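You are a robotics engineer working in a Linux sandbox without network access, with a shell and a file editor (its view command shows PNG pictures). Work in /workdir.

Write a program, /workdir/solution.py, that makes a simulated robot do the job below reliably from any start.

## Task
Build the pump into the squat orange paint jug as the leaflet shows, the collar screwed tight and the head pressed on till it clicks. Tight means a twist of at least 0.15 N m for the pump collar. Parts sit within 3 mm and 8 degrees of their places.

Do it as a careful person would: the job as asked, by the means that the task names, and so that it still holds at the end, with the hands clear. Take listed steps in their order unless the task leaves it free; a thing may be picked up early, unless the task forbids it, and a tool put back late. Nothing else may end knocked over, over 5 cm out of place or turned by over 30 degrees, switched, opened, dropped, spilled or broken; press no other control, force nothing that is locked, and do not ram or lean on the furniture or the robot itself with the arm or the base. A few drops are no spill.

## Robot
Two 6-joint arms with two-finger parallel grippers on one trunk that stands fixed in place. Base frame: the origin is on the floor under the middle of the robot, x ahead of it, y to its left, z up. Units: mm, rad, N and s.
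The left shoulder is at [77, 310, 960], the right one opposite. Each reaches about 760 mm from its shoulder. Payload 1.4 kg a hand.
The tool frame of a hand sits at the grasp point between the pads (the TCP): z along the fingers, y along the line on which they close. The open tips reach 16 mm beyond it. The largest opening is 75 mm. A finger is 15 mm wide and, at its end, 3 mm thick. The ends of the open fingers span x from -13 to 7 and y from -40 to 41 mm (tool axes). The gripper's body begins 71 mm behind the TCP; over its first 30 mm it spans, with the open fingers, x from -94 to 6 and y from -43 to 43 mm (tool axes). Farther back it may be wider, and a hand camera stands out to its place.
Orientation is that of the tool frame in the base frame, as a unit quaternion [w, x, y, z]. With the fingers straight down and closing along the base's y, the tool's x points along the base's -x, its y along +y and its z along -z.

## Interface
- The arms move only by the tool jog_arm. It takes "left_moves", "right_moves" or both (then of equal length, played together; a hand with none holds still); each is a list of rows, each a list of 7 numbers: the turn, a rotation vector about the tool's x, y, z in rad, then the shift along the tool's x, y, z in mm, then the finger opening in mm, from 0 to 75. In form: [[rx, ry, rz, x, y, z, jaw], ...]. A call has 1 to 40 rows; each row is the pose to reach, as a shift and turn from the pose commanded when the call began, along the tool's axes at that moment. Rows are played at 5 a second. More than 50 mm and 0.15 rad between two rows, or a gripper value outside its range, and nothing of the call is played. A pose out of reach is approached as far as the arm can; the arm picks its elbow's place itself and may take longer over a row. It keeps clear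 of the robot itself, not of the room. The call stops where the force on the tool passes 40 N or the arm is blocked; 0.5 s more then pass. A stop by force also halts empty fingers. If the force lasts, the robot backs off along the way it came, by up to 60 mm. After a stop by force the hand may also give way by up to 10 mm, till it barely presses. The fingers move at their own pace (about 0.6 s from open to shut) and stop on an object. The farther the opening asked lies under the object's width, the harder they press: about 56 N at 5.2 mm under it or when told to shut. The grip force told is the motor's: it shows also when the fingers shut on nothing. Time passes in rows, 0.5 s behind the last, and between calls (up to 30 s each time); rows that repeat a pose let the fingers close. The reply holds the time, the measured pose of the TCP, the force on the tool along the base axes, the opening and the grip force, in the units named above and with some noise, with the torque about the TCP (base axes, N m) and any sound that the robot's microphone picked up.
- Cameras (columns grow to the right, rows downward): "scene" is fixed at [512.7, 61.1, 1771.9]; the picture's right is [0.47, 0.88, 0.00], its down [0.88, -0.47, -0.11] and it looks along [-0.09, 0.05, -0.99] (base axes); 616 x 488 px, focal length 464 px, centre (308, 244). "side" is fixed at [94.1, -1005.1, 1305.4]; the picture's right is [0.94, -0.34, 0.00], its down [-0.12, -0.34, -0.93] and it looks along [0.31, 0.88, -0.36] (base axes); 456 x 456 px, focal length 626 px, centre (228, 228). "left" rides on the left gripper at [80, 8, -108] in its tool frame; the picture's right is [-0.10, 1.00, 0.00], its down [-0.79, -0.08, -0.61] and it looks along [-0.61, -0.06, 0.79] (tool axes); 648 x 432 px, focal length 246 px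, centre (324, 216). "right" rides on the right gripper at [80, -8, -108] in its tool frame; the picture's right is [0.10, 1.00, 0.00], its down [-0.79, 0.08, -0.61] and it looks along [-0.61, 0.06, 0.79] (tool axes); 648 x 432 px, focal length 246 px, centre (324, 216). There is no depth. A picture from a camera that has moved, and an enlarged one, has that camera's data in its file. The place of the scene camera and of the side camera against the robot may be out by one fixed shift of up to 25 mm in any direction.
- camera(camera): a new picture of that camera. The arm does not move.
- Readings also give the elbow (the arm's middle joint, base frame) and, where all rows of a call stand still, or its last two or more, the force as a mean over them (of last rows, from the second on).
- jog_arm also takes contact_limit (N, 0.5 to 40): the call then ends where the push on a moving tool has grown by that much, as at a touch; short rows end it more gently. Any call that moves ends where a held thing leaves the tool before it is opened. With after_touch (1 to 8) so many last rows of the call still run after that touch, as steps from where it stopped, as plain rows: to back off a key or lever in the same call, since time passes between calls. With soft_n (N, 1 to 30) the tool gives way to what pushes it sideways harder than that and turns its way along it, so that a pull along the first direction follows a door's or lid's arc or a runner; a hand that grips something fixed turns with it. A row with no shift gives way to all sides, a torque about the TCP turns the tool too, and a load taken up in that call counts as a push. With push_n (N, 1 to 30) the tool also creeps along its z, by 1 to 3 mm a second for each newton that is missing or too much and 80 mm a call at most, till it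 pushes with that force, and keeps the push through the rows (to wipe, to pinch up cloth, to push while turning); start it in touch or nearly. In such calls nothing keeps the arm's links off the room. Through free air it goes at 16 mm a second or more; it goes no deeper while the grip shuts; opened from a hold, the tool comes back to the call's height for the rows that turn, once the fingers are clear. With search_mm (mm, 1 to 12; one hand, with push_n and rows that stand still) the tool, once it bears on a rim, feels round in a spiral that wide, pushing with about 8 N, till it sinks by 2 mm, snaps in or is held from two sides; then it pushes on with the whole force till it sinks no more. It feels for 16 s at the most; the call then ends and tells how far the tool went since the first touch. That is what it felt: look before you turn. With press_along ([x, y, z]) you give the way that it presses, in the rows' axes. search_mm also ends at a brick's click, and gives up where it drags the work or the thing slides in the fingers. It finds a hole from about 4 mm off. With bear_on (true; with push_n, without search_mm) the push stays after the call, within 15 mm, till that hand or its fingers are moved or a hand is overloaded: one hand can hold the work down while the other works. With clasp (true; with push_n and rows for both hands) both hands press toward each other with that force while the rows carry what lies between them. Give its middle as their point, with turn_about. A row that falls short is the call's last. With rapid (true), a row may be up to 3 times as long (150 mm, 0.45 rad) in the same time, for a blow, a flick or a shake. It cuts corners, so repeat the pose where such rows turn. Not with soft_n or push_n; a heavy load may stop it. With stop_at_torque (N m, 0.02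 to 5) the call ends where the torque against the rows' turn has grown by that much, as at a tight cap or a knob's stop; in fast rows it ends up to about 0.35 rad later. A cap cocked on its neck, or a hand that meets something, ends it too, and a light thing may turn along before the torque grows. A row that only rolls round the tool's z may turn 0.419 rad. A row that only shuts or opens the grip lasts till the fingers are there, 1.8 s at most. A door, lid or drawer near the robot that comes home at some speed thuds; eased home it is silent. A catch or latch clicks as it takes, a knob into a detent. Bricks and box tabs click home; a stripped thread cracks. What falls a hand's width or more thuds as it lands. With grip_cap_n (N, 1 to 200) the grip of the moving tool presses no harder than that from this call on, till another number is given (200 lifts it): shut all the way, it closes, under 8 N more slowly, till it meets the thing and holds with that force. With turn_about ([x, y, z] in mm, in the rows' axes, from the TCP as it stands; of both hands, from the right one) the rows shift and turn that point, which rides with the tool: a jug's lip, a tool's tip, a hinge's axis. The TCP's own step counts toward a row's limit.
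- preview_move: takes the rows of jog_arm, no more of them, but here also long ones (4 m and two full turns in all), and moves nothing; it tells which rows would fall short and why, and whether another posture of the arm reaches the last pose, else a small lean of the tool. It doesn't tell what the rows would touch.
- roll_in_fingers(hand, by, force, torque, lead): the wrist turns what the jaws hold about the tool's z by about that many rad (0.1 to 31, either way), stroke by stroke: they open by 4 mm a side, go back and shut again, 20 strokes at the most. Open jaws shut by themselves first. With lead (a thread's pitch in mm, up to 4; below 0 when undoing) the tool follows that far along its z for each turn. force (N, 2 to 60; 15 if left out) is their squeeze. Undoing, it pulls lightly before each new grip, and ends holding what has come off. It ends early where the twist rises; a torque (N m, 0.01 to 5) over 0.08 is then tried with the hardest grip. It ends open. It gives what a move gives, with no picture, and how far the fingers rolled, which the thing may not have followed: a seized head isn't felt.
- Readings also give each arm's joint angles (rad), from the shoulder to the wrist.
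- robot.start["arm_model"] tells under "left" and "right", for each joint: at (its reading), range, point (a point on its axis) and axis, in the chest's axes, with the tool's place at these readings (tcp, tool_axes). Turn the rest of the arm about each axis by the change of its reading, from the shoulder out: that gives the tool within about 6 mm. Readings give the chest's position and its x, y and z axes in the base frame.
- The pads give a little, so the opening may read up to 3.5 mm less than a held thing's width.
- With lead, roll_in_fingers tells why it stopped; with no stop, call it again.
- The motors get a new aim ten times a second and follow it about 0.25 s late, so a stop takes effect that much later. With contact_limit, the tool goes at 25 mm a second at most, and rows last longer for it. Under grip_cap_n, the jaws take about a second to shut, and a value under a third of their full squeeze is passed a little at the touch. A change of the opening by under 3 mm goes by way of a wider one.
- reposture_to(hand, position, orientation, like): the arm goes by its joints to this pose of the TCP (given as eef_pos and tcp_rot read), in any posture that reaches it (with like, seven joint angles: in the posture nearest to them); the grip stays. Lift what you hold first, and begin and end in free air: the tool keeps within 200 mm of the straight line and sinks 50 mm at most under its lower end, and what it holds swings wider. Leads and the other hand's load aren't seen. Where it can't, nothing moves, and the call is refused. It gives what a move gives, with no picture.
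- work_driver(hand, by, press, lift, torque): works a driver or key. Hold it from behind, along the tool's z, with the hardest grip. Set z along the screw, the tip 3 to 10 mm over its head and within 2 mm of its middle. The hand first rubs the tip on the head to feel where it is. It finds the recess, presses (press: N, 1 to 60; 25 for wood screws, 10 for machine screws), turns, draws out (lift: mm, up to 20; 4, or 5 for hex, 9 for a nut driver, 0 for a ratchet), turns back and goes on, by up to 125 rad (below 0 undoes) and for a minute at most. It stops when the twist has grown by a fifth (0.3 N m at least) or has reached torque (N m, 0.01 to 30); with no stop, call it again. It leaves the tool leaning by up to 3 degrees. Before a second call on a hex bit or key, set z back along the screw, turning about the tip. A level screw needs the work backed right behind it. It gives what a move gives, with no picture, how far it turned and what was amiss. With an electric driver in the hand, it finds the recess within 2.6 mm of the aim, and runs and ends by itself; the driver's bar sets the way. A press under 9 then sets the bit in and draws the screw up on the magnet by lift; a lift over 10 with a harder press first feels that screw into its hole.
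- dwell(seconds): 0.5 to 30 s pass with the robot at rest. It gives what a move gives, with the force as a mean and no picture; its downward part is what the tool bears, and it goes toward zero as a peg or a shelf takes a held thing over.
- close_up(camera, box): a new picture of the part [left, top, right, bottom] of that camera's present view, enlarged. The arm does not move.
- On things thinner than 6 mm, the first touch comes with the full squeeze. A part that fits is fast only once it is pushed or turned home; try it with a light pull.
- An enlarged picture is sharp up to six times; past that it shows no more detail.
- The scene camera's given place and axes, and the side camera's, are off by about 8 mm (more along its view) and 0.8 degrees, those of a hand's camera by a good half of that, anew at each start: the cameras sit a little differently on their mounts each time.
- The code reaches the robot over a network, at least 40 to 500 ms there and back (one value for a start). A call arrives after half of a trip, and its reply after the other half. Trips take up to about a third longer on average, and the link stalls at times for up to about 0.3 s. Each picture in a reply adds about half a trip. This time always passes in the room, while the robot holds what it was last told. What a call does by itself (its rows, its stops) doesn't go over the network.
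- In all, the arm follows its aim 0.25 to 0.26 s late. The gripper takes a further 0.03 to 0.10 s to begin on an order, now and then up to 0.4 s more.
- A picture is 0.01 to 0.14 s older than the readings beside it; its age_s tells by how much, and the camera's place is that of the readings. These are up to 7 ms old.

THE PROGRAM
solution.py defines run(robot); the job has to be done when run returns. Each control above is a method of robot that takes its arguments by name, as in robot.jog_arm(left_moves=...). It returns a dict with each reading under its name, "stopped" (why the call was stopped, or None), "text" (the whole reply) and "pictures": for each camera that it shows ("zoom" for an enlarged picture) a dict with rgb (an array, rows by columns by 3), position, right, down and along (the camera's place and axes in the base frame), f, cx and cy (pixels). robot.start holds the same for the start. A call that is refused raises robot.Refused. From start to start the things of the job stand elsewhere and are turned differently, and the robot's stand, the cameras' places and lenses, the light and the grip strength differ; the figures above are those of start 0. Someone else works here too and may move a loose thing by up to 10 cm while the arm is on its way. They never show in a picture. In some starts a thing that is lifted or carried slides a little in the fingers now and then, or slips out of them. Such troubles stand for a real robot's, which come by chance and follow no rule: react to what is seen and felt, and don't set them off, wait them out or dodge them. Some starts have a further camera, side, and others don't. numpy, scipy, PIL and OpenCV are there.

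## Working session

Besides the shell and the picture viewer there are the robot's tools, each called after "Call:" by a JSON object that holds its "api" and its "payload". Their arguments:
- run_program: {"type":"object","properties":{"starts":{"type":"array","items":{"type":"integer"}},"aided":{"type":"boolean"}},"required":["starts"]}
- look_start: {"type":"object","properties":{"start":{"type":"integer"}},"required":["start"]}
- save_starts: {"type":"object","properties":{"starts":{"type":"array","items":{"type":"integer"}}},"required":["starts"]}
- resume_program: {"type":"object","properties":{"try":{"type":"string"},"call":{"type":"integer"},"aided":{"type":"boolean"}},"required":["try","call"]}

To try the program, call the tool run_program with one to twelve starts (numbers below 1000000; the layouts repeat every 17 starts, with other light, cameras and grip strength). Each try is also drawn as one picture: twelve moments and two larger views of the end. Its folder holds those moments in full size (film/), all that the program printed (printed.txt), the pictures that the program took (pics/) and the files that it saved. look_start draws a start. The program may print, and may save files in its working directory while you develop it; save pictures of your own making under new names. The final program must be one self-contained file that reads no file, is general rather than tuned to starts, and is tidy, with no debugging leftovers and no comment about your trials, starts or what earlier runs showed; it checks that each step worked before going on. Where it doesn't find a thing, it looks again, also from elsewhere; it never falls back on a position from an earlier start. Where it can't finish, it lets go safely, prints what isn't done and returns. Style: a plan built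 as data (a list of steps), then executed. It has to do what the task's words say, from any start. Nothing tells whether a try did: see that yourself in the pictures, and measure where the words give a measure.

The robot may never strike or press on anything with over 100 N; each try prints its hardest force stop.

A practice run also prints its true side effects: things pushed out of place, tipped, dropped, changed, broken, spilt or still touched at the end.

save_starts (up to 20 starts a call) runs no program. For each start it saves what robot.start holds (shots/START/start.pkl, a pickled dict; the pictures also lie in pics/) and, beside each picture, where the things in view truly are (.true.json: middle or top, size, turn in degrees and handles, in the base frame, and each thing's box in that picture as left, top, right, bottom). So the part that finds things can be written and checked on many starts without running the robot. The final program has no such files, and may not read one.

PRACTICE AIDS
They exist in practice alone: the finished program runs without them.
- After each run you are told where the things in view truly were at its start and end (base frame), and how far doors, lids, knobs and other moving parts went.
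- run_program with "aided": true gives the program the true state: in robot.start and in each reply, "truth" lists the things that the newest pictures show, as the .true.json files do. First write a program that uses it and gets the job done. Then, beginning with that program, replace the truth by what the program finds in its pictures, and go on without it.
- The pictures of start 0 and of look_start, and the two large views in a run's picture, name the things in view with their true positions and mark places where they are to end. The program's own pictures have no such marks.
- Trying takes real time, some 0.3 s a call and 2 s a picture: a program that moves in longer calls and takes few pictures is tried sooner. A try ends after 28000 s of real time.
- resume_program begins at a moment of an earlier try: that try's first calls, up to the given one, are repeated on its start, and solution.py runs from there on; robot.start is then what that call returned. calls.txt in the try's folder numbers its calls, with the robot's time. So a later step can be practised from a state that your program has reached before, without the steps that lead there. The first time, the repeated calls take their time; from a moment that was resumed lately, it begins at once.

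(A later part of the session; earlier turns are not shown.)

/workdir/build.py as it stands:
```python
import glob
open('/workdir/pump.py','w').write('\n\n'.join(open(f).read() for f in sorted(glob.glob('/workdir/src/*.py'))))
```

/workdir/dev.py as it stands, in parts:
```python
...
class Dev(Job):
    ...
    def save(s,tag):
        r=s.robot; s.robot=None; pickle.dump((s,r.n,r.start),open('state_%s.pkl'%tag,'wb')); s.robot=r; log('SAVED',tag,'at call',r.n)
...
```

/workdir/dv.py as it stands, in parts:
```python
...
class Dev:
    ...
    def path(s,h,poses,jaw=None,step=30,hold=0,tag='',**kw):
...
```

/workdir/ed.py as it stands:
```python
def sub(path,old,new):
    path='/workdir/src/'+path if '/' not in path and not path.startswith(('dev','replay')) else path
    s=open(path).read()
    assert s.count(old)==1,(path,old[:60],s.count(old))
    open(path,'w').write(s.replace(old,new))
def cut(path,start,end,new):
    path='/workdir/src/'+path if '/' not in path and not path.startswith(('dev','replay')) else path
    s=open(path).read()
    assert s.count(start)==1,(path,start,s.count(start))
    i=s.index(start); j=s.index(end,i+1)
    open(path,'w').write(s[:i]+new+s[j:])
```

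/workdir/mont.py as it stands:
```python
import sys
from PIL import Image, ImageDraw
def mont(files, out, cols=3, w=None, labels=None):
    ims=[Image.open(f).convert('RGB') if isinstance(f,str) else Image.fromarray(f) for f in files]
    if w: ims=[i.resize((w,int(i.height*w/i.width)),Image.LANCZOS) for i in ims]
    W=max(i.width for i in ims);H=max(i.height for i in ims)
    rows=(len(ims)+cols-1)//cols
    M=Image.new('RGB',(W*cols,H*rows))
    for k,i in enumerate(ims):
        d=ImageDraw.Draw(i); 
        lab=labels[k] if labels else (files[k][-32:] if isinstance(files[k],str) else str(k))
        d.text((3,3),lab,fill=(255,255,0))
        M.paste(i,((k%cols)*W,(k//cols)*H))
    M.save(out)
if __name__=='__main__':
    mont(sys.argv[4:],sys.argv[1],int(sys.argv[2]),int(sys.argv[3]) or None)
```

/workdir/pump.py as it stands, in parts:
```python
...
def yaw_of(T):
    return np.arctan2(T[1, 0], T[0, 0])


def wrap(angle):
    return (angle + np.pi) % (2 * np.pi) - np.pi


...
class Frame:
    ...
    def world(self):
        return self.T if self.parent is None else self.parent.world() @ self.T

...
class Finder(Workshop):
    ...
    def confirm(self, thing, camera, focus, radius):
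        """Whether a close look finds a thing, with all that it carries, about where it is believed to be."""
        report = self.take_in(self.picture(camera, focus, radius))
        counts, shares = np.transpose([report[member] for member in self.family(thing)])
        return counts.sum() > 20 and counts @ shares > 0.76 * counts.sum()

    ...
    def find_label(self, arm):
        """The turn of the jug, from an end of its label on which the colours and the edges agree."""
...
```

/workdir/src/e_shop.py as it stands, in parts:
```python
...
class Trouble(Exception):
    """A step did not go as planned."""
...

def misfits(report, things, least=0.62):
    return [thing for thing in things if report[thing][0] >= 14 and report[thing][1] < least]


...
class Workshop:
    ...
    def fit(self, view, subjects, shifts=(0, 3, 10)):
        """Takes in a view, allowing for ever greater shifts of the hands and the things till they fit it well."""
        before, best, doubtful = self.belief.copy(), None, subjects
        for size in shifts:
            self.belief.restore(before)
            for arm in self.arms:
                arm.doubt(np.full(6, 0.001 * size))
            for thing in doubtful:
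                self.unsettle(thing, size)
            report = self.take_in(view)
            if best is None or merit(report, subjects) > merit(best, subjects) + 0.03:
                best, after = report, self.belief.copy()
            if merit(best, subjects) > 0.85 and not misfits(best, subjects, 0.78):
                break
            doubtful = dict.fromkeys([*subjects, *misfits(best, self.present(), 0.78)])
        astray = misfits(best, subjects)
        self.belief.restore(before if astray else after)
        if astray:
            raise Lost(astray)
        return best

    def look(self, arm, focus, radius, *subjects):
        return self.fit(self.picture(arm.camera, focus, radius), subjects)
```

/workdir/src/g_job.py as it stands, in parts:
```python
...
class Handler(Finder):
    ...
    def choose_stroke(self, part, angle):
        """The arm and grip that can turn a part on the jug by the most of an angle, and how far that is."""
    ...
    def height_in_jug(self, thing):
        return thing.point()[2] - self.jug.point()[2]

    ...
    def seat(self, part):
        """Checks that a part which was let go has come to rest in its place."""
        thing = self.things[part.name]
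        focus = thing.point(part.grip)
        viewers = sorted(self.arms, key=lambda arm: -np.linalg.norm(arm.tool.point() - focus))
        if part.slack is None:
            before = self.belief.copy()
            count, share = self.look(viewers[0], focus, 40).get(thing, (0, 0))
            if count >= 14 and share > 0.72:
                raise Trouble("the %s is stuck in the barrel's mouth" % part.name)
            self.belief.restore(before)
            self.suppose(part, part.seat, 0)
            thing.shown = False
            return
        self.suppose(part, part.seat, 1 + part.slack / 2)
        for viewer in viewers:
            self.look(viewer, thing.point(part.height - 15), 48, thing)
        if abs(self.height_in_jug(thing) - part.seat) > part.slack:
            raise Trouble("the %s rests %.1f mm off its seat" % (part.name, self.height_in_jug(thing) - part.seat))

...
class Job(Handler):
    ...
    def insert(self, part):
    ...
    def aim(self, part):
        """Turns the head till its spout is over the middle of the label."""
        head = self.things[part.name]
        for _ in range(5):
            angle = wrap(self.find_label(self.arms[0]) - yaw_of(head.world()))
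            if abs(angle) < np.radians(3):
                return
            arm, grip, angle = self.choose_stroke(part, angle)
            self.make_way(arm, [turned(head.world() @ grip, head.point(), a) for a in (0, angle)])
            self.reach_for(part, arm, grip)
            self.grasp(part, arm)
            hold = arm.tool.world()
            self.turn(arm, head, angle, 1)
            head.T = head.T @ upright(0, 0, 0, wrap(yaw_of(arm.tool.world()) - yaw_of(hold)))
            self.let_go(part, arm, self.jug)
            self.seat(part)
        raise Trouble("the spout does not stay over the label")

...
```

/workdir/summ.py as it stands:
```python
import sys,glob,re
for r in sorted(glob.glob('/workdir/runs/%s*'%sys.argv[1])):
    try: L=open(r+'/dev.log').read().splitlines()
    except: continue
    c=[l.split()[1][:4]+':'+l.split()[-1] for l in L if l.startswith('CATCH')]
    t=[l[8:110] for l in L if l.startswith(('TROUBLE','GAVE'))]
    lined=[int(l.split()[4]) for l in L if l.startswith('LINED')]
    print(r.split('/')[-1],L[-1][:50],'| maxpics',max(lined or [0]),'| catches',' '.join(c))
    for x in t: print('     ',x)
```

```bash
cd /workdir && grep -n -B22 -A22 "stuck in the barrel" runs/033_start1024/dev.log | cut -c1-175
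```

```text
117-p043 #87 right f914 0.9s dtool [-1.1  0.9 -0.2] spring:313/0.88 piston:85/0.91 board:235/0.96 rightF:151/0.97 rightF:169/0.97
118-  #94 settle r True calls 7 from [-0.7 -0.2  4. ] left [-0.7 -1.1  0.2] tol 1.0 1.0
119-  #95 jaws r 0 -> 18.0 F [-0.3  0.2  0.1] grip 14.8
120-  #96 drive r 10 asked [-0. -0. 40.] err [-0.3 -0.5 -2.8] F [ 0.1  0.5 -1.6] w 18.0 q3 1.4
121-p044 #97 right f803 0.7s dtool [-0.9 -0.  -1.1] held [-1.1  0.1  1.   0.1  1.7 -0.1] spring:257/0.89 piston:170/0.95 board:300/0.96 rightF:128/0.94 rightF:140/0.92
122-  #98 drive r 21 asked [  57.3 -143.2  122.9] err [-0.2  0.1 -0.3] F [0.5 0.3 0.7] w 18.0 q3 1.4
123-p045 #99 right f245 0.6s dtool [-1.3  0.6  2.3] held [-0.8  0.1  1.5  0.  -3.3 -0.1] jug:63/0.97 barrel:125/0.96 spring:53/0.92 piston:31/0.97 board:173/0.97 rightF:65/0.9
124-  #100 drive l 25 asked [ 223.9 -330.9  -32.7] err [-1.4 -1.2  0.3] F [-4.3  1.6 -0.1] w 74.3 q3 1.1
125-p046 #101 left f245 0.6s dtool [0.3 2.3 1.1] held [ 0.9 -0.1 -1.5  0.1  0.2 -0. ] jug:85/0.97 barrel:63/0.95 spring:23/0.92 collar:103/0.96 ring:42/0.91 head:67/0.94 board
126-p047 #102 left f1263 0.4s dtool [ 0.  -0.7 -0.1] held [-0.2 -0.   0.2 -0.   1.3  0. ] jug:89/0.96 barrel:314/0.96 spring:191/0.92 leftF:147/0.92 rightF:59/0.97
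127-  #103 drive r 6 asked [  4.1  -0.1 -19.1] err [-0.2  0.7  0.4] F [-3.  -0.3 -0.2] w 18.0 q3 1.4
128-  #106 settle r True calls 4 from [-3.   0.7 19.4] left [-0.3  0.1  0.4] tol 0.7 2.0
129-p048 #107 left f1473 0.9s dtool [-0.  -0.1 -0.9] held [-0.1 -0.   0.3 -0.   0.3  0.1] jug:183/0.96 barrel:347/0.94 spring:203/0.90 leftF:97/0.90 rightF:48/0.96
130-p049 #108 right f1020 0.8s dtool [ 0.9 -0.9 -0.5] held [ 0.2 -0.  -0.4 -0.   0.1  0.1] jug:133/0.87 barrel:478/0.94 spring:215/0.90 rightF:36/0.90 rightF:46/0.89
131-LINED spring 0 pics 2 off [ 0.4 -0.1  3.9] tilt 0.3
132-  #109 DIP spring 153.3 -10.9 -> 141.1 moved [ -1.5  -0.6 -12.2] dq [-1.  21.3  0.1  0.3 -3.9 -1.2] F [-1.6 -0.3  0.8]
133-  #110 bear r 5 push 0 asked [  0.3   0.3 -10.9] err [-0.9 -0.6 -0.4] F [2.  1.3 0.1] T10 [-0.3  0.3  0. ] w 18.0
134-  #111 jaws r 32.6 -> 33.0 F [1.7 0.6 0.2] grip 0.1
135-  #112 drive r 8 asked [-0.  -0.  31.2] err [0.2 0.1 0.7] F [-0.6 -0.7 -1.3] w 33.0 q3 1.4
136-p050 #113 left f1473 0.7s dtool [-0.1  0.  -0.4] jug:146/0.95 barrel:312/0.97 spring:145/0.33 leftF:109/0.89
137-p051 #113 left f1473 0.6s dtool [-0.  -0.1 -0.6] jug:146/0.95 barrel:306/0.97 spring:146/0.34 leftF:109/0.89
138-p052 #113 left f1473 0.8s dtool [ 0.2 -0.4 -0.7] jug:145/0.95 barrel:318/0.97 spring:104/0.75 leftF:109/0.90
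139:TROUBLE call 113 pic 53 Trouble("the spring is stuck in the barrel's mouth")
140-p053 #114 left f1473 0.4s dtool [ 0.3 -0.1 -0.1] jug:186/0.96 barrel:314/0.96 spring:106/0.74 leftF:78/0.90
141-GRIP spring right lean 50 yaw 27
142-  #115 drive l 25 asked [-222.8  333.    32.1] err [0.9 1.1 0.4] F [2.2 0.3 0.8] w 74.3 q3 2.1
143-  #116 drive r 6 asked [-2.6  2.3  0.5] err [ 0.5  0.4 -1. ] F [-4.9 -2.2 -1.1] w 49.1 q3 1.4
144-p054 #117 right f245 0.7s dtool [-0.4 -0.   0.6] jug:70/0.97 barrel:122/0.97 spring:25/0.82 piston:54/0.97 board:224/0.95 rightF:65/1.00 rightF:66/0.99
145-  #118 drive r 8 asked [  0.3  -2.2 -30.5] err [ 0.5  0.2 -1.8] F [-1.4 -0.3  0.7] w 34.0 q3 1.5
146-  #118 settle r True calls 1 from [-0.4  2.2 30.5] left [ 0.4  0.3 -1.8] tol 2.0 2.5
147-p055 #119 right f710 0.7s dtool [ 0.1  0.4 -0.4] jug:178/0.96 barrel:322/0.97 spring:74/0.82 rightF:117/0.99 rightF:134/0.92
148-  #120 settle r True calls 1 from [0.5 1.  8.5] left [-0.3  0.2  1.7] tol 1.5 2.5
149-p056 #121 right f909 0.9s dtool [-0.2 -0.1 -0.3] jug:178/0.94 barrel:401/0.96 spring:92/0.77 rightF:142/0.96 rightF:161/0.97
150-p057 #121 right f909 0.7s dtool [-0.2 -0.1 -0.4] jug:178/0.94 barrel:353/0.96 spring:155/0.41 rightF:142/0.96 rightF:161/0.97
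151-p058 #121 right f909 0.7s dtool [-0.1 -0.2 -0.5] jug:178/0.95 barrel:337/0.96 spring:194/0.49 rightF:142/0.96 rightF:161/0.97
152-  #124 settle r True calls 3 from [-0.5  0.1  6.4] left [-0.6  0.3 -0.7] tol 1.0 1.0
153-  #125 jaws r 0 -> 26.2 F [-0.6  0.2  0.6] grip 13.1
154-TROUBLE call 125 pic 59 Trouble('the fingers closed to 26.2 mm on the spring')
155-  #126 jaws r 40.2 -> 40.1 F [-0.3 -1.2  0.1] grip 0.1
156-  #127 bear r 8 push 0 asked [ 0.  0. 30.] err [ 0.3 -0.1  0.4] F [-0.4  0.  -2.1] T10 [ 0.  -0.3 -0.1] w 40.1
157-p059 #128 left f1473 0.6s dtool [ 0.9 -0.9  1.3] jug:58/0.97 leftF:207/0.90
158-STATE spring world [593.9 -60.6 830.7] in jug [ 0. -0. 91.] tilt 0.0 yaw -140 truth None None None None jug None None
159-SAVED 3 at call 128
160-DONE 3 call 128 t 272.8 real 470
161-===== 4 put the piston on the spring
```

```bash
cd /workdir && python3 mont.py v/a.jpg 3 520 runs/033_start1024/p050.jpg runs/033_start1024/p052.jpg runs/033_start1024/p056.jpg && grep -n -B4 -A12 "TROUBLE" runs/033_start1027/dev.log | cut -c1-190;  grep -n -B6 -A8 "TROUBLE" runs/033_start1021/dev.log | cut -c1-190
```

```text
85-p029 #64 left f245 0.9s dtool [ 1.  -1.9  1.7] held [ 0.6 -0.  -1.   0.   0.3 -0. ] jug:90/0.98 barrel:61/0.93 ball:6/0.98 spring:40/0.93 collar:63/0.93 ring:34/0.94 head:46/0.89 board:67
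86-p030 #65 left f1263 0.4s dtool [0.1 0.6 0.2] held [ 0.2 -0.  -0.3  0.   0.1 -0. ] jug:144/0.91 barrel:316/0.96 ball:25/0.61 head:94/0.92 block:40/0.99 leftF:130/0.90 rightF:84/0.99
87-p031 #65 left f1263 1.0s dtool [-0.2  0.5 -0.5] held [ 0.4  0.  -0.9 -0.   0.3  0. ] jug:143/0.93 barrel:318/0.96 ball:25/0.73 head:95/0.94 block:40/0.99 leftF:130/0.90 rightF:84/1.00
88-p032 #65 left f1263 0.8s dtool [ 0.5  0.8 -1.3] held [ 0.4  0.  -0.8 -0.   0.3  0. ] jug:144/0.94 barrel:312/0.96 ball:25/0.73 head:95/0.94 block:40/1.00 leftF:130/0.90 rightF:83/1.00
89:TROUBLE call 65 pic 33 Lost('it has lost the ball')
90-  #66 drive l 23 asked [-175.1  323.7   34.9] err [-1.2 -0.9  1.4] F [ 1.8 -0.6  0.7] w 74.8 q3 2.1
91-  #67 drive r 3 asked [ 0.8 -5.2 -0.4] err [ 0.7 -0.7 -0.5] F [ 1.7  0.8 -1.6] w 12.8 q3 1.5
92-p033 #68 right f245 0.7s dtool [-0.1 -0.2 -0.5] held [-0.1  0.  -0.1 -0.  -0.   0. ] jug:65/0.92 barrel:145/0.91 ball:14/0.91 spring:43/0.94 piston:62/0.96 board:182/0.95 rightF:64/0.93 r
93-  #69 drive l 23 asked [ 175.2 -323.5  -35.5] err [ 0.8  1.6 -0.8] F [-2.4  2.  -0.3] w 74.8 q3 1.5
94-p034 #70 left f245 0.9s dtool [-0.8 -1.2  0.3] held [ 0.1 -0.  -0.2  0.   0.1 -0. ] jug:90/0.98 barrel:61/0.93 ball:6/0.86 spring:40/0.94 collar:61/0.95 ring:35/0.95 head:48/0.91 board:65
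95-p035 #71 left f1263 0.6s dtool [0.1 0.5 0.3] held [ 0.2 -0.  -0.3  0.   0.1 -0. ] jug:141/0.90 barrel:315/0.97 ball:25/0.64 head:101/0.93 block:38/1.00 leftF:146/0.90 rightF:82/0.99
96-p036 #71 left f1263 0.9s dtool [-0.1  0.8 -0.6] held [ 0.4  0.  -0.5 -0.   0.2  0. ] jug:140/0.92 barrel:318/0.97 ball:25/0.76 head:101/0.94 block:39/0.99 leftF:146/0.90 rightF:82/0.99
97-p037 #71 left f1263 0.8s dtool [ 0.7  1.2 -1.5] held [ 0.4  0.  -0.3 -0.   0.1  0. ] jug:142/0.93 barrel:312/0.97 ball:26/0.73 head:101/0.94 block:39/0.99 leftF:146/0.90 rightF:83/0.99
98-  #72 drive r 6 asked [  0.1   0.9 -17.9] err [ 0.1 -0.5 -2.9] F [0.8 0.2 0.9] w 12.8 q3 1.6
99-  #73 settle r True calls 2 from [-0.3 -0.8 17.8] left [-0.6 -0.7  0.4] tol 1.0 2.0
100-p038 #74 left f1473 0.8s dtool [-0.   0.2 -0. ] held [ 0.2 -0.  -0.3  0.   0.1 -0. ] jug:180/0.89 barrel:366/0.94 ball:26/0.76 head:47/0.88 block:72/0.96 leftF:106/0.91 rightF:95/1.00
101-p039 #74 left f1473 0.8s dtool [-0.   0.4 -0.2] held [-1.4  0.   1.1 -0.  -0.6  0. ] jug:179/0.90 barrel:374/0.94 ball:26/0.78 head:47/0.88 block:72/0.96 leftF:106/0.91 rightF:95/1.00
167-===== 5 set the collar on the jug's neck
168-GRIP collar right lean 50 yaw 10
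169-  #135 drive r 17 asked [ -44.4  -35.3 -141. ] err [ 1.3  0.7 -0. ] F [ 1.7  0.5 -0.9] w 75.1 q3 2.1
170-p056 #136 right f245 0.7s dtool [-1.   1.   1.4] jug:82/0.93 collar:172/0.40 ring:47/0.92 head:104/0.93 board:41/0.93 block:72/0.98 rightF:70/1.00 rightF:73/0.99
171-p057 #136 right f245 0.6s dtool [-0.7  1.1  1.3] jug:83/0.93 collar:173/0.38 ring:47/0.92 head:104/0.94 board:41/0.94 block:71/0.97 rightF:70/1.00 rightF:73/0.99
172-p058 #136 right f245 0.6s dtool [-0.8  1.2  1.4] jug:83/0.92 collar:165/0.44 ring:47/0.92 head:104/0.94 board:41/0.94 block:70/0.98 rightF:70/1.00 rightF:73/0.99
173:TROUBLE call 136 pic 59 Lost('it has lost the collar')
174-p059 #137 scene f650 0.3s dtool jug:25/0.99 barrel:34/0.93 piston:9/0.97 ring:8/0.95 head:59/0.93 board:134/0.91 block:39/1.00
175-p060 #138 scene f3887 0.5s dtool collar:221/0.94 ring:22/0.82 block:12/1.00
176-SPOT collar scene True [ 573.7 -258.5  740.7] yaw -0 None
177-GRIP collar right lean 50 yaw -0
178-  #139 drive r 8 asked [ 40.1 -84.6  -0.2] err [-1.   0.9  0. ] F [-2.2  0.5  1. ] w 75.1 q3 2.0
179-p061 #140 right f245 0.6s dtool [-1.2  4.3  1.7] jug:103/0.94 barrel:42/0.91 piston:36/1.00 collar:170/0.95 head:123/0.93 block:132/0.94 rightF:70/0.99 rightF:73/1.00
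180-  #141 drive r 8 asked [  2.6  -5.7 -31.7] err [-1.4  2.  -2.9] F [0.  0.5 1.8] w 63.0 q3 2.0
181-  #142 settle r True calls 2 from [-2.6  5.7 31.7] left [ 0.4  0.6 -1.4] tol 2.0 2.5
```

View /workdir/v/a.jpg

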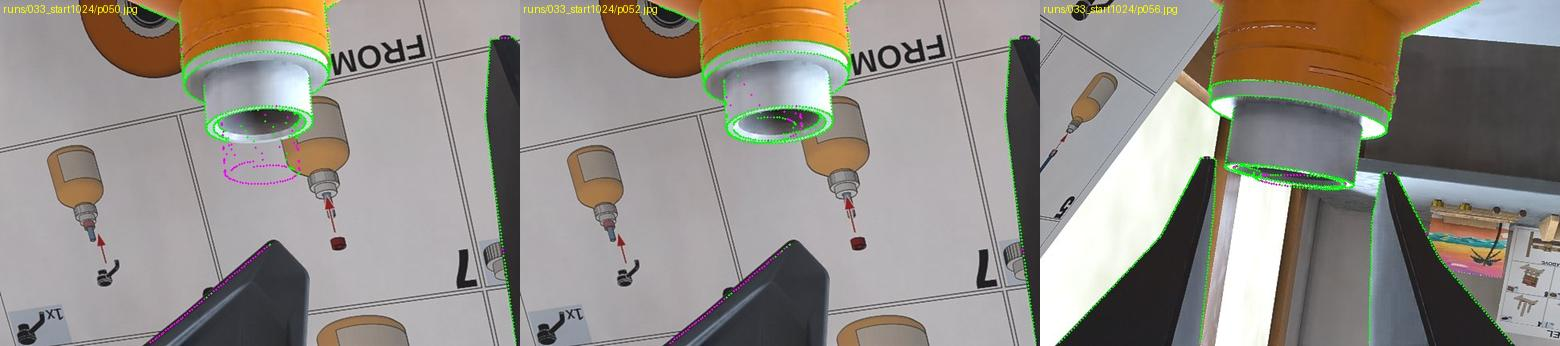

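```bash
cd /workdir && python3 - <<'E'
from PIL import Image
ims=[Image.open('runs/033_start1027/p%03d.jpg'%k) for k in (30,38,40)]
W=Image.new('RGB',(1560,400))
for k,im in enumerate(ims): W.paste(im.crop((194,116,454,316)).resize((520,400),Image.LANCZOS),(520*k,0))
W.save('v/a.jpg',quality=88)
E
```

```text
(no output)
```

View /workdir/v/a.jpg

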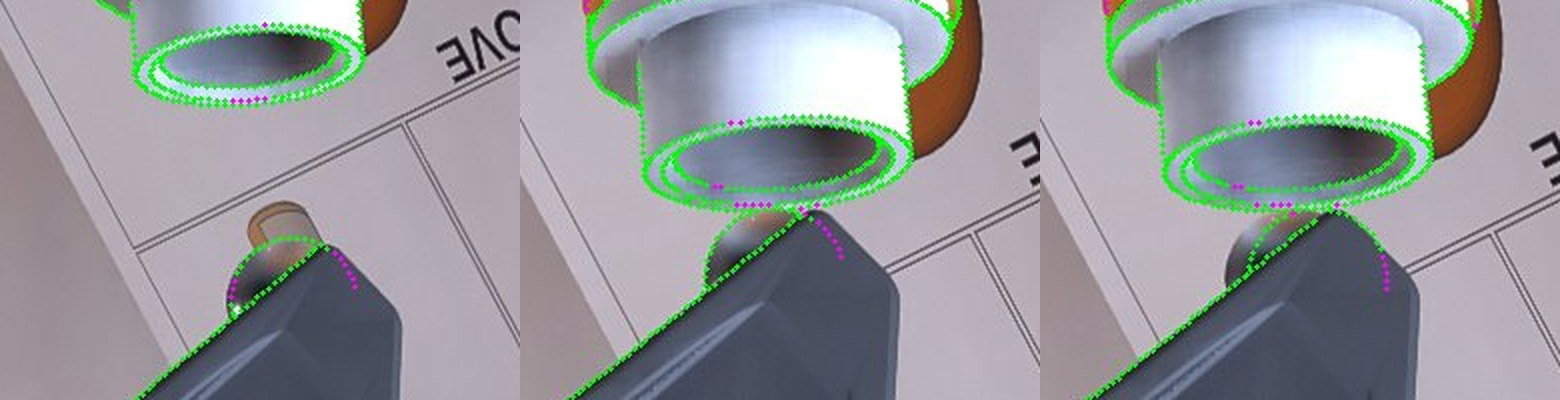

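```bash
cd /workdir && for r in runs/033*; do echo $r $(awk '/===== 9/,0' $r/dev.log | grep "^LABEL\|^STATE head\|^STROKE" | sed 's/world.*yaw \([-0-9]*\) truth.*/yaw \1/;s/sd.*//;s/head [a-z]* lean.*asked//' | tr '\n' ';'); done; for r in runs/033*; do echo $r $(awk '/===== 7/,/===== 8/' $r/dev.log | grep "^LABEL\|^PULL" | sed 's/sd.*//' | tr '\n' ';'); done
```

```text
runs/033_start1020 STATE head yaw -49;LABEL -97.0 ;STROKE -48 gets -48;LABEL -97.4 ;STATE head yaw -95;
runs/033_start1021 STATE head yaw -47;LABEL -111.6 ;STROKE -65 gets -65;LABEL -111.9 ;STATE head yaw -110;
runs/033_start1023 STATE head yaw -37;LABEL -93.1 ;STROKE -56 gets -56;LABEL -93.6 ;STATE head yaw -92;
runs/033_start1024 STATE head yaw -63;LABEL -160.5 ;STROKE -98 gets -98;LABEL -160.8 ;STROKE -4 gets -4;LABEL -160.7 ;STATE head yaw -159;
runs/033_start1026 STATE head yaw -61;LABEL -97.8 ;STROKE -37 gets -37;LABEL -97.7 ;STATE head yaw -95;
runs/033_start1027 STATE head yaw -56;LABEL -82.8 ;STROKE -27 gets -27;LABEL -82.5 ;STATE head yaw -82;
runs/033_start1020 LABEL -90.2 ;LABEL -90.3 ;PULL Tz 0.06 slip 0.1;LABEL -90.3 ;PULL Tz 0.16 slip 0.0;LABEL -97.1 ;PULL Tz 0.26 slip 6.8;
runs/033_start1021 LABEL -96.9 ;LABEL -96.9 ;PULL Tz 0.04 slip 0.0;LABEL -97.0 ;PULL Tz 0.12 slip 0.1;LABEL -101.6 ;PULL Tz 0.24 slip 4.6;LABEL -112.1 ;PULL Tz 0.25 slip 10.5;
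runs/033_start1023 LABEL -88.6 ;LABEL -88.5 ;PULL Tz 0.06 slip -0.1;LABEL -88.5 ;PULL Tz 0.11 slip 0.0;LABEL -93.6 ;PULL Tz 0.23 slip 5.1;
runs/033_start1024 LABEL -153.4 ;LABEL -153.5 ;PULL Tz 0.02 slip 0.1;LABEL -153.5 ;PULL Tz 0.15 slip 0.0;LABEL -160.7 ;PULL Tz 0.23 slip 7.2;
runs/033_start1026 LABEL -87.3 ;LABEL -87.3 ;PULL Tz 0.02 slip -0.0;LABEL -87.3 ;PULL Tz -0.02 slip -0.0;LABEL -88.3 ;PULL Tz 0.24 slip 1.0;LABEL -97.7 ;PULL Tz 0.27 slip 9.4;
runs/033_start1027 LABEL -70.6 ;LABEL -70.6 ;PULL Tz -0.03 slip -0.0;LABEL -70.6 ;PULL Tz 0.08 slip 0.0;LABEL -72.6 ;PULL Tz 0.29 slip 2.0;LABEL -82.9 ;PULL Tz 0.28 slip 10.3;
```

```bash
cd /workdir && python3 - <<'E'
import sys; sys.path.insert(0,'/workdir')
from ed import *
G='g_job.py'; S='e_shop.py'
sub(G,'''            count, share = self.look(viewers[0], focus, 40).get(thing, (0, 0))
            if count >= 14 and share > 0.72:
                raise Trouble("the %s is stuck in the barrel's mouth" % part.name)
''','''            if thing.shown and self.confirm(thing, viewers[0].camera, focus, 40) and self.height_in_jug(thing) > part.release - 6:
                raise Trouble("the %s is stuck in the barrel's mouth" % part.name)
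''')
sub(S,'''def misfits(report, things, least=0.62):
    return [thing for thing in things if report[thing][0] >= 14 and report[thing][1] < least]''','''def misfits(report, things, least=0.62, samples=14):
    return [thing for thing in things if report[thing][0] >= samples and report[thing][1] < least]''')
sub(S,"astray = misfits(best, subjects)","astray = misfits(best, subjects, samples=30)")
sub(G,'''        for _ in range(5):
            angle = wrap(self.find_label(self.arms[0]) - yaw_of(head.world()))
            if abs(angle) < np.radians(3):
                return
            arm, grip, angle = self.choose_stroke(part, angle)
''','''        for within in np.radians((2, 2, 2.5, 3, 3.5, 4)):
            angle = wrap(self.find_label(self.arms[0]) - yaw_of(head.world()))
            if abs(angle) < within:
                return
            arm, grip, angle = self.choose_stroke(part, angle + np.sign(angle) * 0.025)
''')
E
python3 build.py
```

```text
(no output)
```

Call:
{"api": "run_program", "payload": {"starts": [2000,2001,2002,2003,2004,2005,2006,2007,2008,2009,2010,2011]}}

```text
start 2000: the program ran to its end; ended at 815 s after 357 calls; force stops 0; side effects: none; picture: runs/034_start2000/film.png
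truly, at the start (base frame, mm): squat paint jug middle [555.0, -72.0, 807.0], turned -98.0 degrees; pump barrel middle [520.0, 140.0, 820.0], turned -73.0 degrees; valve ball middle [489.0, 53.0, 761.0], turned -163.0 degrees; pump spring middle [541.0, 68.0, 769.0], turned -163.0 degrees; pump piston middle [467.0, 124.0, 787.0], turned -163.0 degrees; dose ring middle [393.0, -197.0, 746.0], turned -145.0 degrees; pump collar middle [414.0, -104.0, 756.0], turned -53.0 degrees; pump head middle [519.0, -212.0, 776.0], turned -25.0 degrees; drying board middle [506.0, 99.0, 787.0], turned -73.0 degrees; peg block middle [522.0, -206.0, 758.0], turned -115.0 degrees
truly, at the end (base frame, mm): squat paint jug middle [553.0, -68.0, 807.0], turned -111.0 degrees; pump barrel middle [553.0, -68.0, 820.0], turned -105.0 degrees; valve ball middle [553.0, -68.0, 821.0], turned 169.0 degrees; pump spring middle [554.0, -68.0, 848.0], turned 175.0 degrees; pump piston middle [553.0, -68.0, 900.0], turned 118.0 degrees; dose ring middle [553.0, -68.0, 900.0], turned -117.0 degrees; pump collar middle [553.0, -68.0, 877.0], turned 104.0 degrees; pump head middle [528.0, -58.0, 936.0], turned -111.0 degrees; peg block middle [521.0, -204.0, 758.0], turned -114.0 degrees; drying board middle [503.0, 99.0, 787.0], turned -74.0 degrees
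finished: calls 357 t 814.9 real 1925

start 2001: the program ran to its end; ended at 786 s after 350 calls; force stops 0; side effects: none; picture: runs/034_start2001/film.png
truly, at the start (base frame, mm): squat paint jug middle [567.0, -79.0, 807.0], turned -56.0 degrees; pump barrel middle [486.0, 187.0, 820.0], turned -85.0 degrees; valve ball middle [438.0, 107.0, 761.0], turned -175.0 degrees; pump spring middle [492.0, 112.0, 769.0], turned -175.0 degrees; pump piston middle [431.0, 182.0, 787.0], turned -175.0 degrees; dose ring middle [487.0, -311.0, 746.0], turned -147.0 degrees; pump collar middle [434.0, -174.0, 756.0], turned -127.0 degrees; pump head middle [573.0, -231.0, 776.0], turned 14.0 degrees; drying board middle [464.0, 150.0, 787.0], turned -85.0 degrees; peg block middle [572.0, -225.0, 758.0], turned -76.0 degrees
truly, at the end (base frame, mm): squat paint jug middle [563.0, -79.0, 807.0], turned -66.0 degrees; pump barrel middle [564.0, -79.0, 820.0], turned -109.0 degrees; valve ball middle [564.0, -79.0, 821.0], turned 148.0 degrees; pump spring middle [565.0, -79.0, 848.0], turned 151.0 degrees; pump piston middle [563.0, -79.0, 900.0], turned 127.0 degrees; dose ring middle [563.0, -79.0, 900.0], turned -126.0 degrees; pump collar middle [563.0, -79.0, 877.0], turned 33.0 degrees; pump head middle [539.0, -90.0, 937.0], turned -66.0 degrees; drying board middle [463.0, 150.0, 787.0], turned -84.0 degrees; peg block middle [572.0, -225.0, 758.0], turned -76.0 degrees
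finished: calls 350 t 786.0 real 1815

start 2002: the program ran to its end; ended at 923 s after 391 calls; force stops 0; side effects: none; picture: runs/034_start2002/film.png
truly, at the start (base frame, mm): squat paint jug middle [575.0, -28.0, 807.0], turned -98.0 degrees; pump barrel middle [498.0, 205.0, 820.0], turned -68.0 degrees; valve ball middle [474.0, 115.0, 761.0], turned -158.0 degrees; pump spring middle [525.0, 135.0, 769.0], turned -158.0 degrees; pump piston middle [447.0, 184.0, 787.0], turned -158.0 degrees; dose ring middle [381.0, -277.0, 746.0], turned 177.0 degrees; pump collar middle [452.0, -71.0, 756.0], turned -125.0 degrees; pump head middle [526.0, -218.0, 776.0], turned -34.0 degrees; peg block middle [530.0, -212.0, 758.0], turned -124.0 degrees
truly, at the end (base frame, mm): squat paint jug middle [572.0, -26.0, 807.0], turned -109.0 degrees; pump barrel middle [573.0, -26.0, 820.0], turned -105.0 degrees; valve ball middle [573.0, -26.0, 821.0], turned 119.0 degrees; pump spring middle [574.0, -27.0, 848.0], turned 138.0 degrees; pump piston middle [573.0, -26.0, 900.0], turned 99.0 degrees; dose ring middle [573.0, -26.0, 900.0], turned -114.0 degrees; pump collar middle [572.0, -26.0, 877.0], turned 33.0 degrees; pump head middle [547.0, -17.0, 936.0], turned -109.0 degrees; drying board middle [486.0, 164.0, 787.0], turned -68.0 degrees; peg block middle [530.0, -212.0, 758.0], turned -124.0 degrees
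finished: calls 391 t 922.7 real 2024

start 2003: the program ran to its end; ended at 820 s after 353 calls; force stops 0; side effects: none; picture: runs/034_start2003/film.png
truly, at the start (base frame, mm): squat paint jug middle [542.0, -64.0, 807.0], turned -104.0 degrees; pump barrel middle [516.0, 200.0, 820.0], turned -91.0 degrees; valve ball middle [460.0, 125.0, 761.0], turned 179.0 degrees; pump spring middle [515.0, 125.0, 769.0], turned 179.0 degrees; pump piston middle [461.0, 200.0, 787.0], turned 179.0 degrees; dose ring middle [505.0, -167.0, 746.0], turned 159.0 degrees; pump collar middle [410.0, -207.0, 756.0], turned -62.0 degrees; pump head middle [524.0, -274.0, 776.0], turned -38.0 degrees; drying board middle [491.0, 165.0, 787.0], turned -91.0 degrees; peg block middle [528.0, -269.0, 758.0], turned -128.0 degrees
truly, at the end (base frame, mm): squat paint jug middle [542.0, -61.0, 807.0], turned -112.0 degrees; pump barrel middle [543.0, -61.0, 820.0], turned -129.0 degrees; valve ball middle [543.0, -61.0, 821.0], turned 149.0 degrees; pump spring middle [543.0, -61.0, 848.0], turned 126.0 degrees; pump piston middle [542.0, -60.0, 900.0], turned 81.0 degrees; dose ring middle [542.0, -60.0, 900.0], turned 169.0 degrees; pump collar middle [542.0, -61.0, 877.0], turned 111.0 degrees; pump head middle [517.0, -51.0, 936.0], turned -111.0 degrees; drying board middle [491.0, 165.0, 787.0], turned -90.0 degrees; peg block middle [529.0, -269.0, 758.0], turned -129.0 degrees
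finished: calls 353 t 820.3 real 1859

start 2004: the program ran to its end; ended at 841 s after 351 calls; force stops 0; side effects: none; picture: runs/034_start2004/film.png
truly, at the start (base frame, mm): squat paint jug middle [549.0, -79.0, 807.0], turned -124.0 degrees; pump barrel middle [576.0, 180.0, 820.0], turned -84.0 degrees; valve ball middle [529.0, 99.0, 761.0], turned -174.0 degrees; pump spring middle [584.0, 105.0, 769.0], turned -174.0 degrees; pump piston middle [522.0, 174.0, 787.0], turned -174.0 degrees; dose ring middle [434.0, -278.0, 746.0], turned 178.0 degrees; pump collar middle [429.0, -157.0, 756.0], turned -100.0 degrees; pump head middle [512.0, -261.0, 776.0], turned 15.0 degrees; peg block middle [510.0, -254.0, 758.0], turned -75.0 degrees
truly, at the end (base frame, mm): squat paint jug middle [546.0, -76.0, 807.0], turned -137.0 degrees; pump barrel middle [546.0, -76.0, 820.0], turned -125.0 degrees; valve ball middle [546.0, -76.0, 821.0], turned 152.0 degrees; pump spring middle [546.0, -77.0, 848.0], turned 151.0 degrees; pump piston middle [546.0, -77.0, 900.0], turned 66.0 degrees; dose ring middle [546.0, -77.0, 900.0], turned -154.0 degrees; pump collar middle [546.0, -76.0, 877.0], turned 56.0 degrees; pump head middle [528.0, -57.0, 936.0], turned -137.0 degrees; peg block middle [509.0, -254.0, 758.0], turned -74.0 degrees; drying board middle [554.0, 142.0, 787.0], turned -83.0 degrees
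finished: calls 351 t 840.6 real 1848

start 2005: the program ran to its end; ended at 903 s after 387 calls; force stops 0; side effects: none; picture: runs/034_start2005/film.png
truly, at the start (base frame, mm): squat paint jug middle [560.0, -56.0, 807.0], turned -100.0 degrees; pump barrel middle [560.0, 160.0, 820.0], turned -102.0 degrees; valve ball middle [490.0, 99.0, 761.0], turned 168.0 degrees; pump spring middle [544.0, 87.0, 769.0], turned 168.0 degrees; pump piston middle [506.0, 172.0, 787.0], turned 168.0 degrees; dose ring middle [552.0, -155.0, 746.0], turned 154.0 degrees; pump collar middle [406.0, -193.0, 756.0], turned -109.0 degrees; pump head middle [571.0, -256.0, 776.0], turned -12.0 degrees; drying board middle [528.0, 131.0, 787.0], turned -102.0 degrees; peg block middle [572.0, -249.0, 758.0], turned -102.0 degrees
truly, at the end (base frame, mm): squat paint jug middle [556.0, -57.0, 807.0], turned -115.0 degrees; pump barrel middle [557.0, -57.0, 820.0], turned -144.0 degrees; valve ball middle [557.0, -57.0, 821.0], turned 142.0 degrees; pump spring middle [557.0, -58.0, 848.0], turned 132.0 degrees; pump piston middle [556.0, -57.0, 900.0], turned 88.0 degrees; dose ring middle [556.0, -57.0, 900.0], turned 139.0 degrees; pump collar middle [556.0, -57.0, 877.0], turned 76.0 degrees; pump head middle [532.0, -46.0, 936.0], turned -115.0 degrees; peg block middle [572.0, -249.0, 758.0], turned -102.0 degrees; drying board middle [527.0, 132.0, 787.0], turned -102.0 degrees
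TROUBLE call 293 pic 108 Lost('it has lost the ring')
finished: calls 387 t 903.3 real 2042

start 2006: the program ran to its end; ended at 843 s after 360 calls; force stops 0; side effects: none; picture: runs/034_start2006/film.png
truly, at the start (base frame, mm): squat paint jug middle [612.0, -81.0, 807.0], turned -88.0 degrees; pump barrel middle [500.0, 181.0, 820.0], turned -96.0 degrees; valve ball middle [437.0, 112.0, 761.0], turned 174.0 degrees; pump spring middle [492.0, 106.0, 769.0], turned 174.0 degrees; pump piston middle [445.0, 187.0, 787.0], turned 174.0 degrees; dose ring middle [508.0, -175.0, 746.0], turned -169.0 degrees; pump collar middle [442.0, -209.0, 756.0], turned -73.0 degrees; pump head middle [530.0, -267.0, 776.0], turned -4.0 degrees; drying board middle [471.0, 149.0, 787.0], turned -96.0 degrees; peg block middle [531.0, -261.0, 758.0], turned -94.0 degrees
truly, at the end (base frame, mm): squat paint jug middle [613.0, -77.0, 807.0], turned -103.0 degrees; pump barrel middle [614.0, -78.0, 820.0], turned -122.0 degrees; valve ball middle [614.0, -78.0, 821.0], turned -16.0 degrees; pump spring middle [613.0, -78.0, 848.0], turned 129.0 degrees; pump piston middle [613.0, -77.0, 900.0], turned 137.0 degrees; dose ring middle [613.0, -77.0, 900.0], turned -171.0 degrees; pump collar middle [613.0, -77.0, 877.0], turned 91.0 degrees; pump head middle [587.0, -72.0, 936.0], turned -102.0 degrees; peg block middle [531.0, -261.0, 758.0], turned -94.0 degrees; drying board middle [471.0, 149.0, 787.0], turned -96.0 degrees
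finished: calls 360 t 843.3 real 1882

start 2007: the program ran to its end; ended at 829 s after 352 calls; force stops 0; side effects: none; picture: runs/034_start2007/film.png
truly, at the start (base frame, mm): squat paint jug middle [604.0, -36.0, 807.0], turned -94.0 degrees; pump barrel middle [486.0, 133.0, 820.0], turned -99.0 degrees; valve ball middle [420.0, 68.0, 761.0], turned 171.0 degrees; pump spring middle [474.0, 59.0, 769.0], turned 171.0 degrees; pump piston middle [432.0, 142.0, 787.0], turned 171.0 degrees; dose ring middle [491.0, -247.0, 746.0], turned -158.0 degrees; pump collar middle [521.0, -177.0, 756.0], turned -89.0 degrees; pump head middle [612.0, -182.0, 776.0], turned 9.0 degrees; drying board middle [456.0, 103.0, 787.0], turned -99.0 degrees; peg block middle [611.0, -176.0, 758.0], turned -81.0 degrees
truly, at the end (base frame, mm): squat paint jug middle [605.0, -32.0, 807.0], turned -107.0 degrees; pump barrel middle [606.0, -32.0, 820.0], turned -124.0 degrees; valve ball middle [606.0, -32.0, 821.0], turned 137.0 degrees; pump spring middle [606.0, -32.0, 848.0], turned 142.0 degrees; pump piston middle [606.0, -32.0, 900.0], turned 49.0 degrees; dose ring middle [606.0, -32.0, 900.0], turned -139.0 degrees; pump collar middle [605.0, -32.0, 877.0], turned 86.0 degrees; pump head middle [580.0, -24.0, 936.0], turned -107.0 degrees; drying board middle [456.0, 102.0, 787.0], turned -99.0 degrees
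finished: calls 352 t 829.2 real 1869

start 2008: the program ran to its end; ended at 831 s after 356 calls; force stops 0; side effects: none; picture: runs/034_start2008/film.png
truly, at the start (base frame, mm): squat paint jug middle [601.0, -59.0, 807.0], turned -59.0 degrees; pump barrel middle [483.0, 197.0, 820.0], turned -71.0 degrees; valve ball middle [456.0, 108.0, 761.0], turned -161.0 degrees; pump spring middle [508.0, 126.0, 769.0], turned -161.0 degrees; pump piston middle [431.0, 179.0, 787.0], turned -161.0 degrees; dose ring middle [445.0, -314.0, 746.0], turned 158.0 degrees; pump collar middle [460.0, -72.0, 756.0], turned -90.0 degrees; pump head middle [505.0, -240.0, 776.0], turned -6.0 degrees; drying board middle [471.0, 156.0, 787.0], turned -71.0 degrees; peg block middle [506.0, -234.0, 758.0], turned -96.0 degrees
truly, at the end (base frame, mm): squat paint jug middle [600.0, -52.0, 807.0], turned -75.0 degrees; pump barrel middle [600.0, -52.0, 820.0], turned -120.0 degrees; valve ball middle [600.0, -52.0, 821.0], turned 156.0 degrees; pump spring middle [600.0, -52.0, 848.0], turned 160.0 degrees; pump piston middle [600.0, -52.0, 900.0], turned 132.0 degrees; dose ring middle [600.0, -53.0, 900.0], turned 177.0 degrees; pump collar middle [600.0, -52.0, 877.0], turned 60.0 degrees; pump head middle [574.0, -60.0, 936.0], turned -74.0 degrees; peg block middle [506.0, -233.0, 758.0], turned -96.0 degrees; drying board middle [470.0, 156.0, 787.0], turned -70.0 degrees
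finished: calls 356 t 831.2 real 1862

start 2009: the program ran to its end; ended at 979 s after 395 calls; force stops 0; side effects: none; picture: runs/034_start2009/film.png
truly, at the start (base frame, mm): squat paint jug middle [601.0, -25.0, 807.0], turned -86.0 degrees; pump barrel middle [474.0, 198.0, 820.0], turned -105.0 degrees; valve ball middle [401.0, 140.0, 761.0], turned 165.0 degrees; pump spring middle [454.0, 126.0, 769.0], turned 165.0 degrees; pump piston middle [420.0, 212.0, 787.0], turned 165.0 degrees; dose ring middle [480.0, -302.0, 746.0], turned -172.0 degrees; pump collar middle [488.0, -181.0, 756.0], turned -82.0 degrees; pump head middle [609.0, -184.0, 776.0], turned 18.0 degrees; drying board middle [441.0, 171.0, 787.0], turned -105.0 degrees
truly, at the end (base frame, mm): squat paint jug middle [602.0, -16.0, 807.0], turned -105.0 degrees; pump barrel middle [603.0, -16.0, 820.0], turned -163.0 degrees; valve ball middle [603.0, -16.0, 821.0], turned 113.0 degrees; pump spring middle [604.0, -16.0, 848.0], turned 123.0 degrees; pump piston middle [603.0, -16.0, 900.0], turned -3.0 degrees; dose ring middle [602.0, -16.0, 900.0], turned -143.0 degrees; pump collar middle [602.0, -16.0, 877.0], turned 77.0 degrees; pump head middle [576.0, -9.0, 936.0], turned -105.0 degrees; drying board middle [439.0, 171.0, 787.0], turned -104.0 degrees
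finished: calls 395 t 978.5 real 2107

start 2010: the program ran to its end; ended at 927 s after 381 calls; force stops 0; side effects: none; picture: runs/034_start2010/film.png
truly, at the start (base frame, mm): squat paint jug middle [595.0, -62.0, 807.0], turned -150.0 degrees; pump barrel middle [581.0, 141.0, 820.0], turned -127.0 degrees; valve ball middle [492.0, 114.0, 761.0], turned 143.0 degrees; pump spring middle [536.0, 81.0, 769.0], turned 143.0 degrees; pump piston middle [538.0, 174.0, 787.0], turned 143.0 degrees; dose ring middle [301.0, -88.0, 746.0], turned 142.0 degrees; pump collar middle [372.0, -30.0, 756.0], turned -159.0 degrees; pump head middle [405.0, -137.0, 776.0], turned -28.0 degrees; peg block middle [408.0, -131.0, 758.0], turned -118.0 degrees; drying board middle [540.0, 128.0, 787.0], turned -127.0 degrees
truly, at the end (base frame, mm): squat paint jug middle [594.0, -62.0, 807.0], turned -157.0 degrees; pump barrel middle [594.0, -62.0, 820.0], turned -157.0 degrees; valve ball middle [594.0, -62.0, 821.0], turned 124.0 degrees; pump spring middle [593.0, -61.0, 848.0], turned 121.0 degrees; pump piston middle [594.0, -61.0, 900.0], turned 42.0 degrees; dose ring middle [594.0, -61.0, 900.0], turned 54.0 degrees; pump collar middle [594.0, -62.0, 877.0], turned -16.0 degrees; pump head middle [582.0, -36.0, 935.0], turned -156.0 degrees; peg block middle [409.0, -131.0, 758.0], turned -118.0 degrees; drying board middle [540.0, 129.0, 787.0], turned -127.0 degrees
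finished: calls 381 t 926.4 real 2010

start 2011: the program ran to its end; ended at 810 s after 344 calls; force stops 0; side effects: none; picture: runs/034_start2011/film.png
truly, at the start (base frame, mm): squat paint jug middle [555.0, -93.0, 807.0], turned -116.0 degrees; pump barrel middle [507.0, 103.0, 820.0], turned -93.0 degrees; valve ball middle [448.0, 32.0, 761.0], turned 177.0 degrees; pump spring middle [503.0, 29.0, 769.0], turned 177.0 degrees; pump piston middle [452.0, 107.0, 787.0], turned 177.0 degrees; dose ring middle [427.0, -298.0, 746.0], turned -175.0 degrees; pump collar middle [437.0, -189.0, 756.0], turned -74.0 degrees; pump head middle [570.0, -241.0, 776.0], turned -18.0 degrees; drying board middle [480.0, 70.0, 787.0], turned -93.0 degrees; peg block middle [572.0, -235.0, 758.0], turned -108.0 degrees
truly, at the end (base frame, mm): squat paint jug middle [552.0, -95.0, 807.0], turned -124.0 degrees; pump barrel middle [553.0, -96.0, 820.0], turned -126.0 degrees; valve ball middle [553.0, -96.0, 821.0], turned 152.0 degrees; pump spring middle [553.0, -96.0, 848.0], turned 149.0 degrees; pump piston middle [553.0, -95.0, 900.0], turned 90.0 degrees; dose ring middle [552.0, -95.0, 900.0], turned -155.0 degrees; pump collar middle [552.0, -95.0, 877.0], turned 89.0 degrees; pump head middle [530.0, -81.0, 937.0], turned -123.0 degrees; peg block middle [572.0, -235.0, 758.0], turned -108.0 degrees; drying board middle [479.0, 68.0, 787.0], turned -93.0 degrees
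finished: calls 344 t 810.5 real 1841
```

```bash
cd /workdir; cp pump.py pump_034.py; python3 summ.py 034; for r in runs/034*; do echo ${r: -4} $(grep "^PULL" $r/dev.log | awk '{printf "%s/%s ",$3,$5}') "| heard" $(grep -o "heard: [a-z]*" $r/dev.log | awk '{print $2}' | tr '\n' ' '); done; cat slides.py | head -20
```

```text
034_start2000 finished: calls 357 t 814.9 real 1925 | maxpics 4 | catches coll:136.3
034_start2001 finished: calls 350 t 786.0 real 1815 | maxpics 4 | catches 
034_start2002 finished: calls 391 t 922.7 real 2024 | maxpics 8 | catches spri:147.6 coll:132.8
034_start2003 finished: calls 353 t 820.3 real 1859 | maxpics 4 | catches coll:133.7
034_start2004 finished: calls 351 t 840.6 real 1848 | maxpics 4 | catches 
034_start2005 finished: calls 387 t 903.3 real 2042 | maxpics 9 | catches coll:133.1
      call 293 pic 108 Lost('it has lost the ring')
034_start2006 finished: calls 360 t 843.3 real 1882 | maxpics 6 | catches coll:133.5
034_start2007 finished: calls 352 t 829.2 real 1869 | maxpics 8 | catches coll:133.5
034_start2008 finished: calls 356 t 831.2 real 1862 | maxpics 8 | catches coll:133.3
034_start2009 finished: calls 395 t 978.5 real 2107 | maxpics 4 | catches 
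034_start2010 finished: calls 381 t 926.4 real 2010 | maxpics 10 | catches 
034_start2011 finished: calls 344 t 810.5 real 1841 | maxpics 11 | catches 
2000 0.07/-0.1 0.07/-0.0 0.04/-0.0 0.21/2.9 0.23/9.9 | heard snap
2001 0.02/0.1 0.11/-0.0 0.29/0.6 0.26/9.6 | heard snap
2002 0.05/0.1 0.04/0.1 0.23/1.2 0.30/9.6 | heard snap
2003 0.07/0.0 0.07/0.0 0.13/0.1 0.33/7.2 | heard snap
2004 0.01/-0.1 0.02/0.0 0.26/2.7 0.30/9.8 | heard snap
2005 0.03/-0.0 0.02/-0.0 0.15/0.5 0.23/3.2 0.21/9.5 | heard snap
2006 0.03/0.1 0.03/0.0 0.31/1.6 0.28/10.1 | heard snap
2007 0.06/0.1 0.04/-0.0 0.25/3.4 0.25/8.5 | heard snap
2008 0.06/-0.1 0.04/0.1 0.32/2.3 0.31/10.2 | heard snap
2009 -0.03/0.0 0.01/0.0 0.29/2.0 0.19/2.5 0.21/10.0 | heard snap
2010 0.00/-0.3 0.02/-0.0 0.10/0.1 0.33/6.0 | heard snap
2011 0.07/0.1 0.14/0.0 0.28/6.8 | heard snap
import re,sys,glob,numpy as np
for f in sorted(sum([glob.glob('runs/%s*/dev.log'%a) for a in sys.argv[1:]],[])):
    step=''; out=[]
    for l in open(f):
        if l.startswith('====='): step=l.split()[1]
        m=re.match(r'(p\d+) #(\d+) (\w+) .*held \[([^\]]*)\]',l)
        if m:
            v=np.array(m.group(4).split(),float)
            if np.linalg.norm(v[:3])>3.5 or abs(v[4])>4: out.append('s%s %s %s(%.0f,%.0f,%.0f°)'%(step,m.group(1),m.group(3)[0],v[0],v[2],v[4]))
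    print(f[5:-8],len(out),'; '.join(out[:9]))
```

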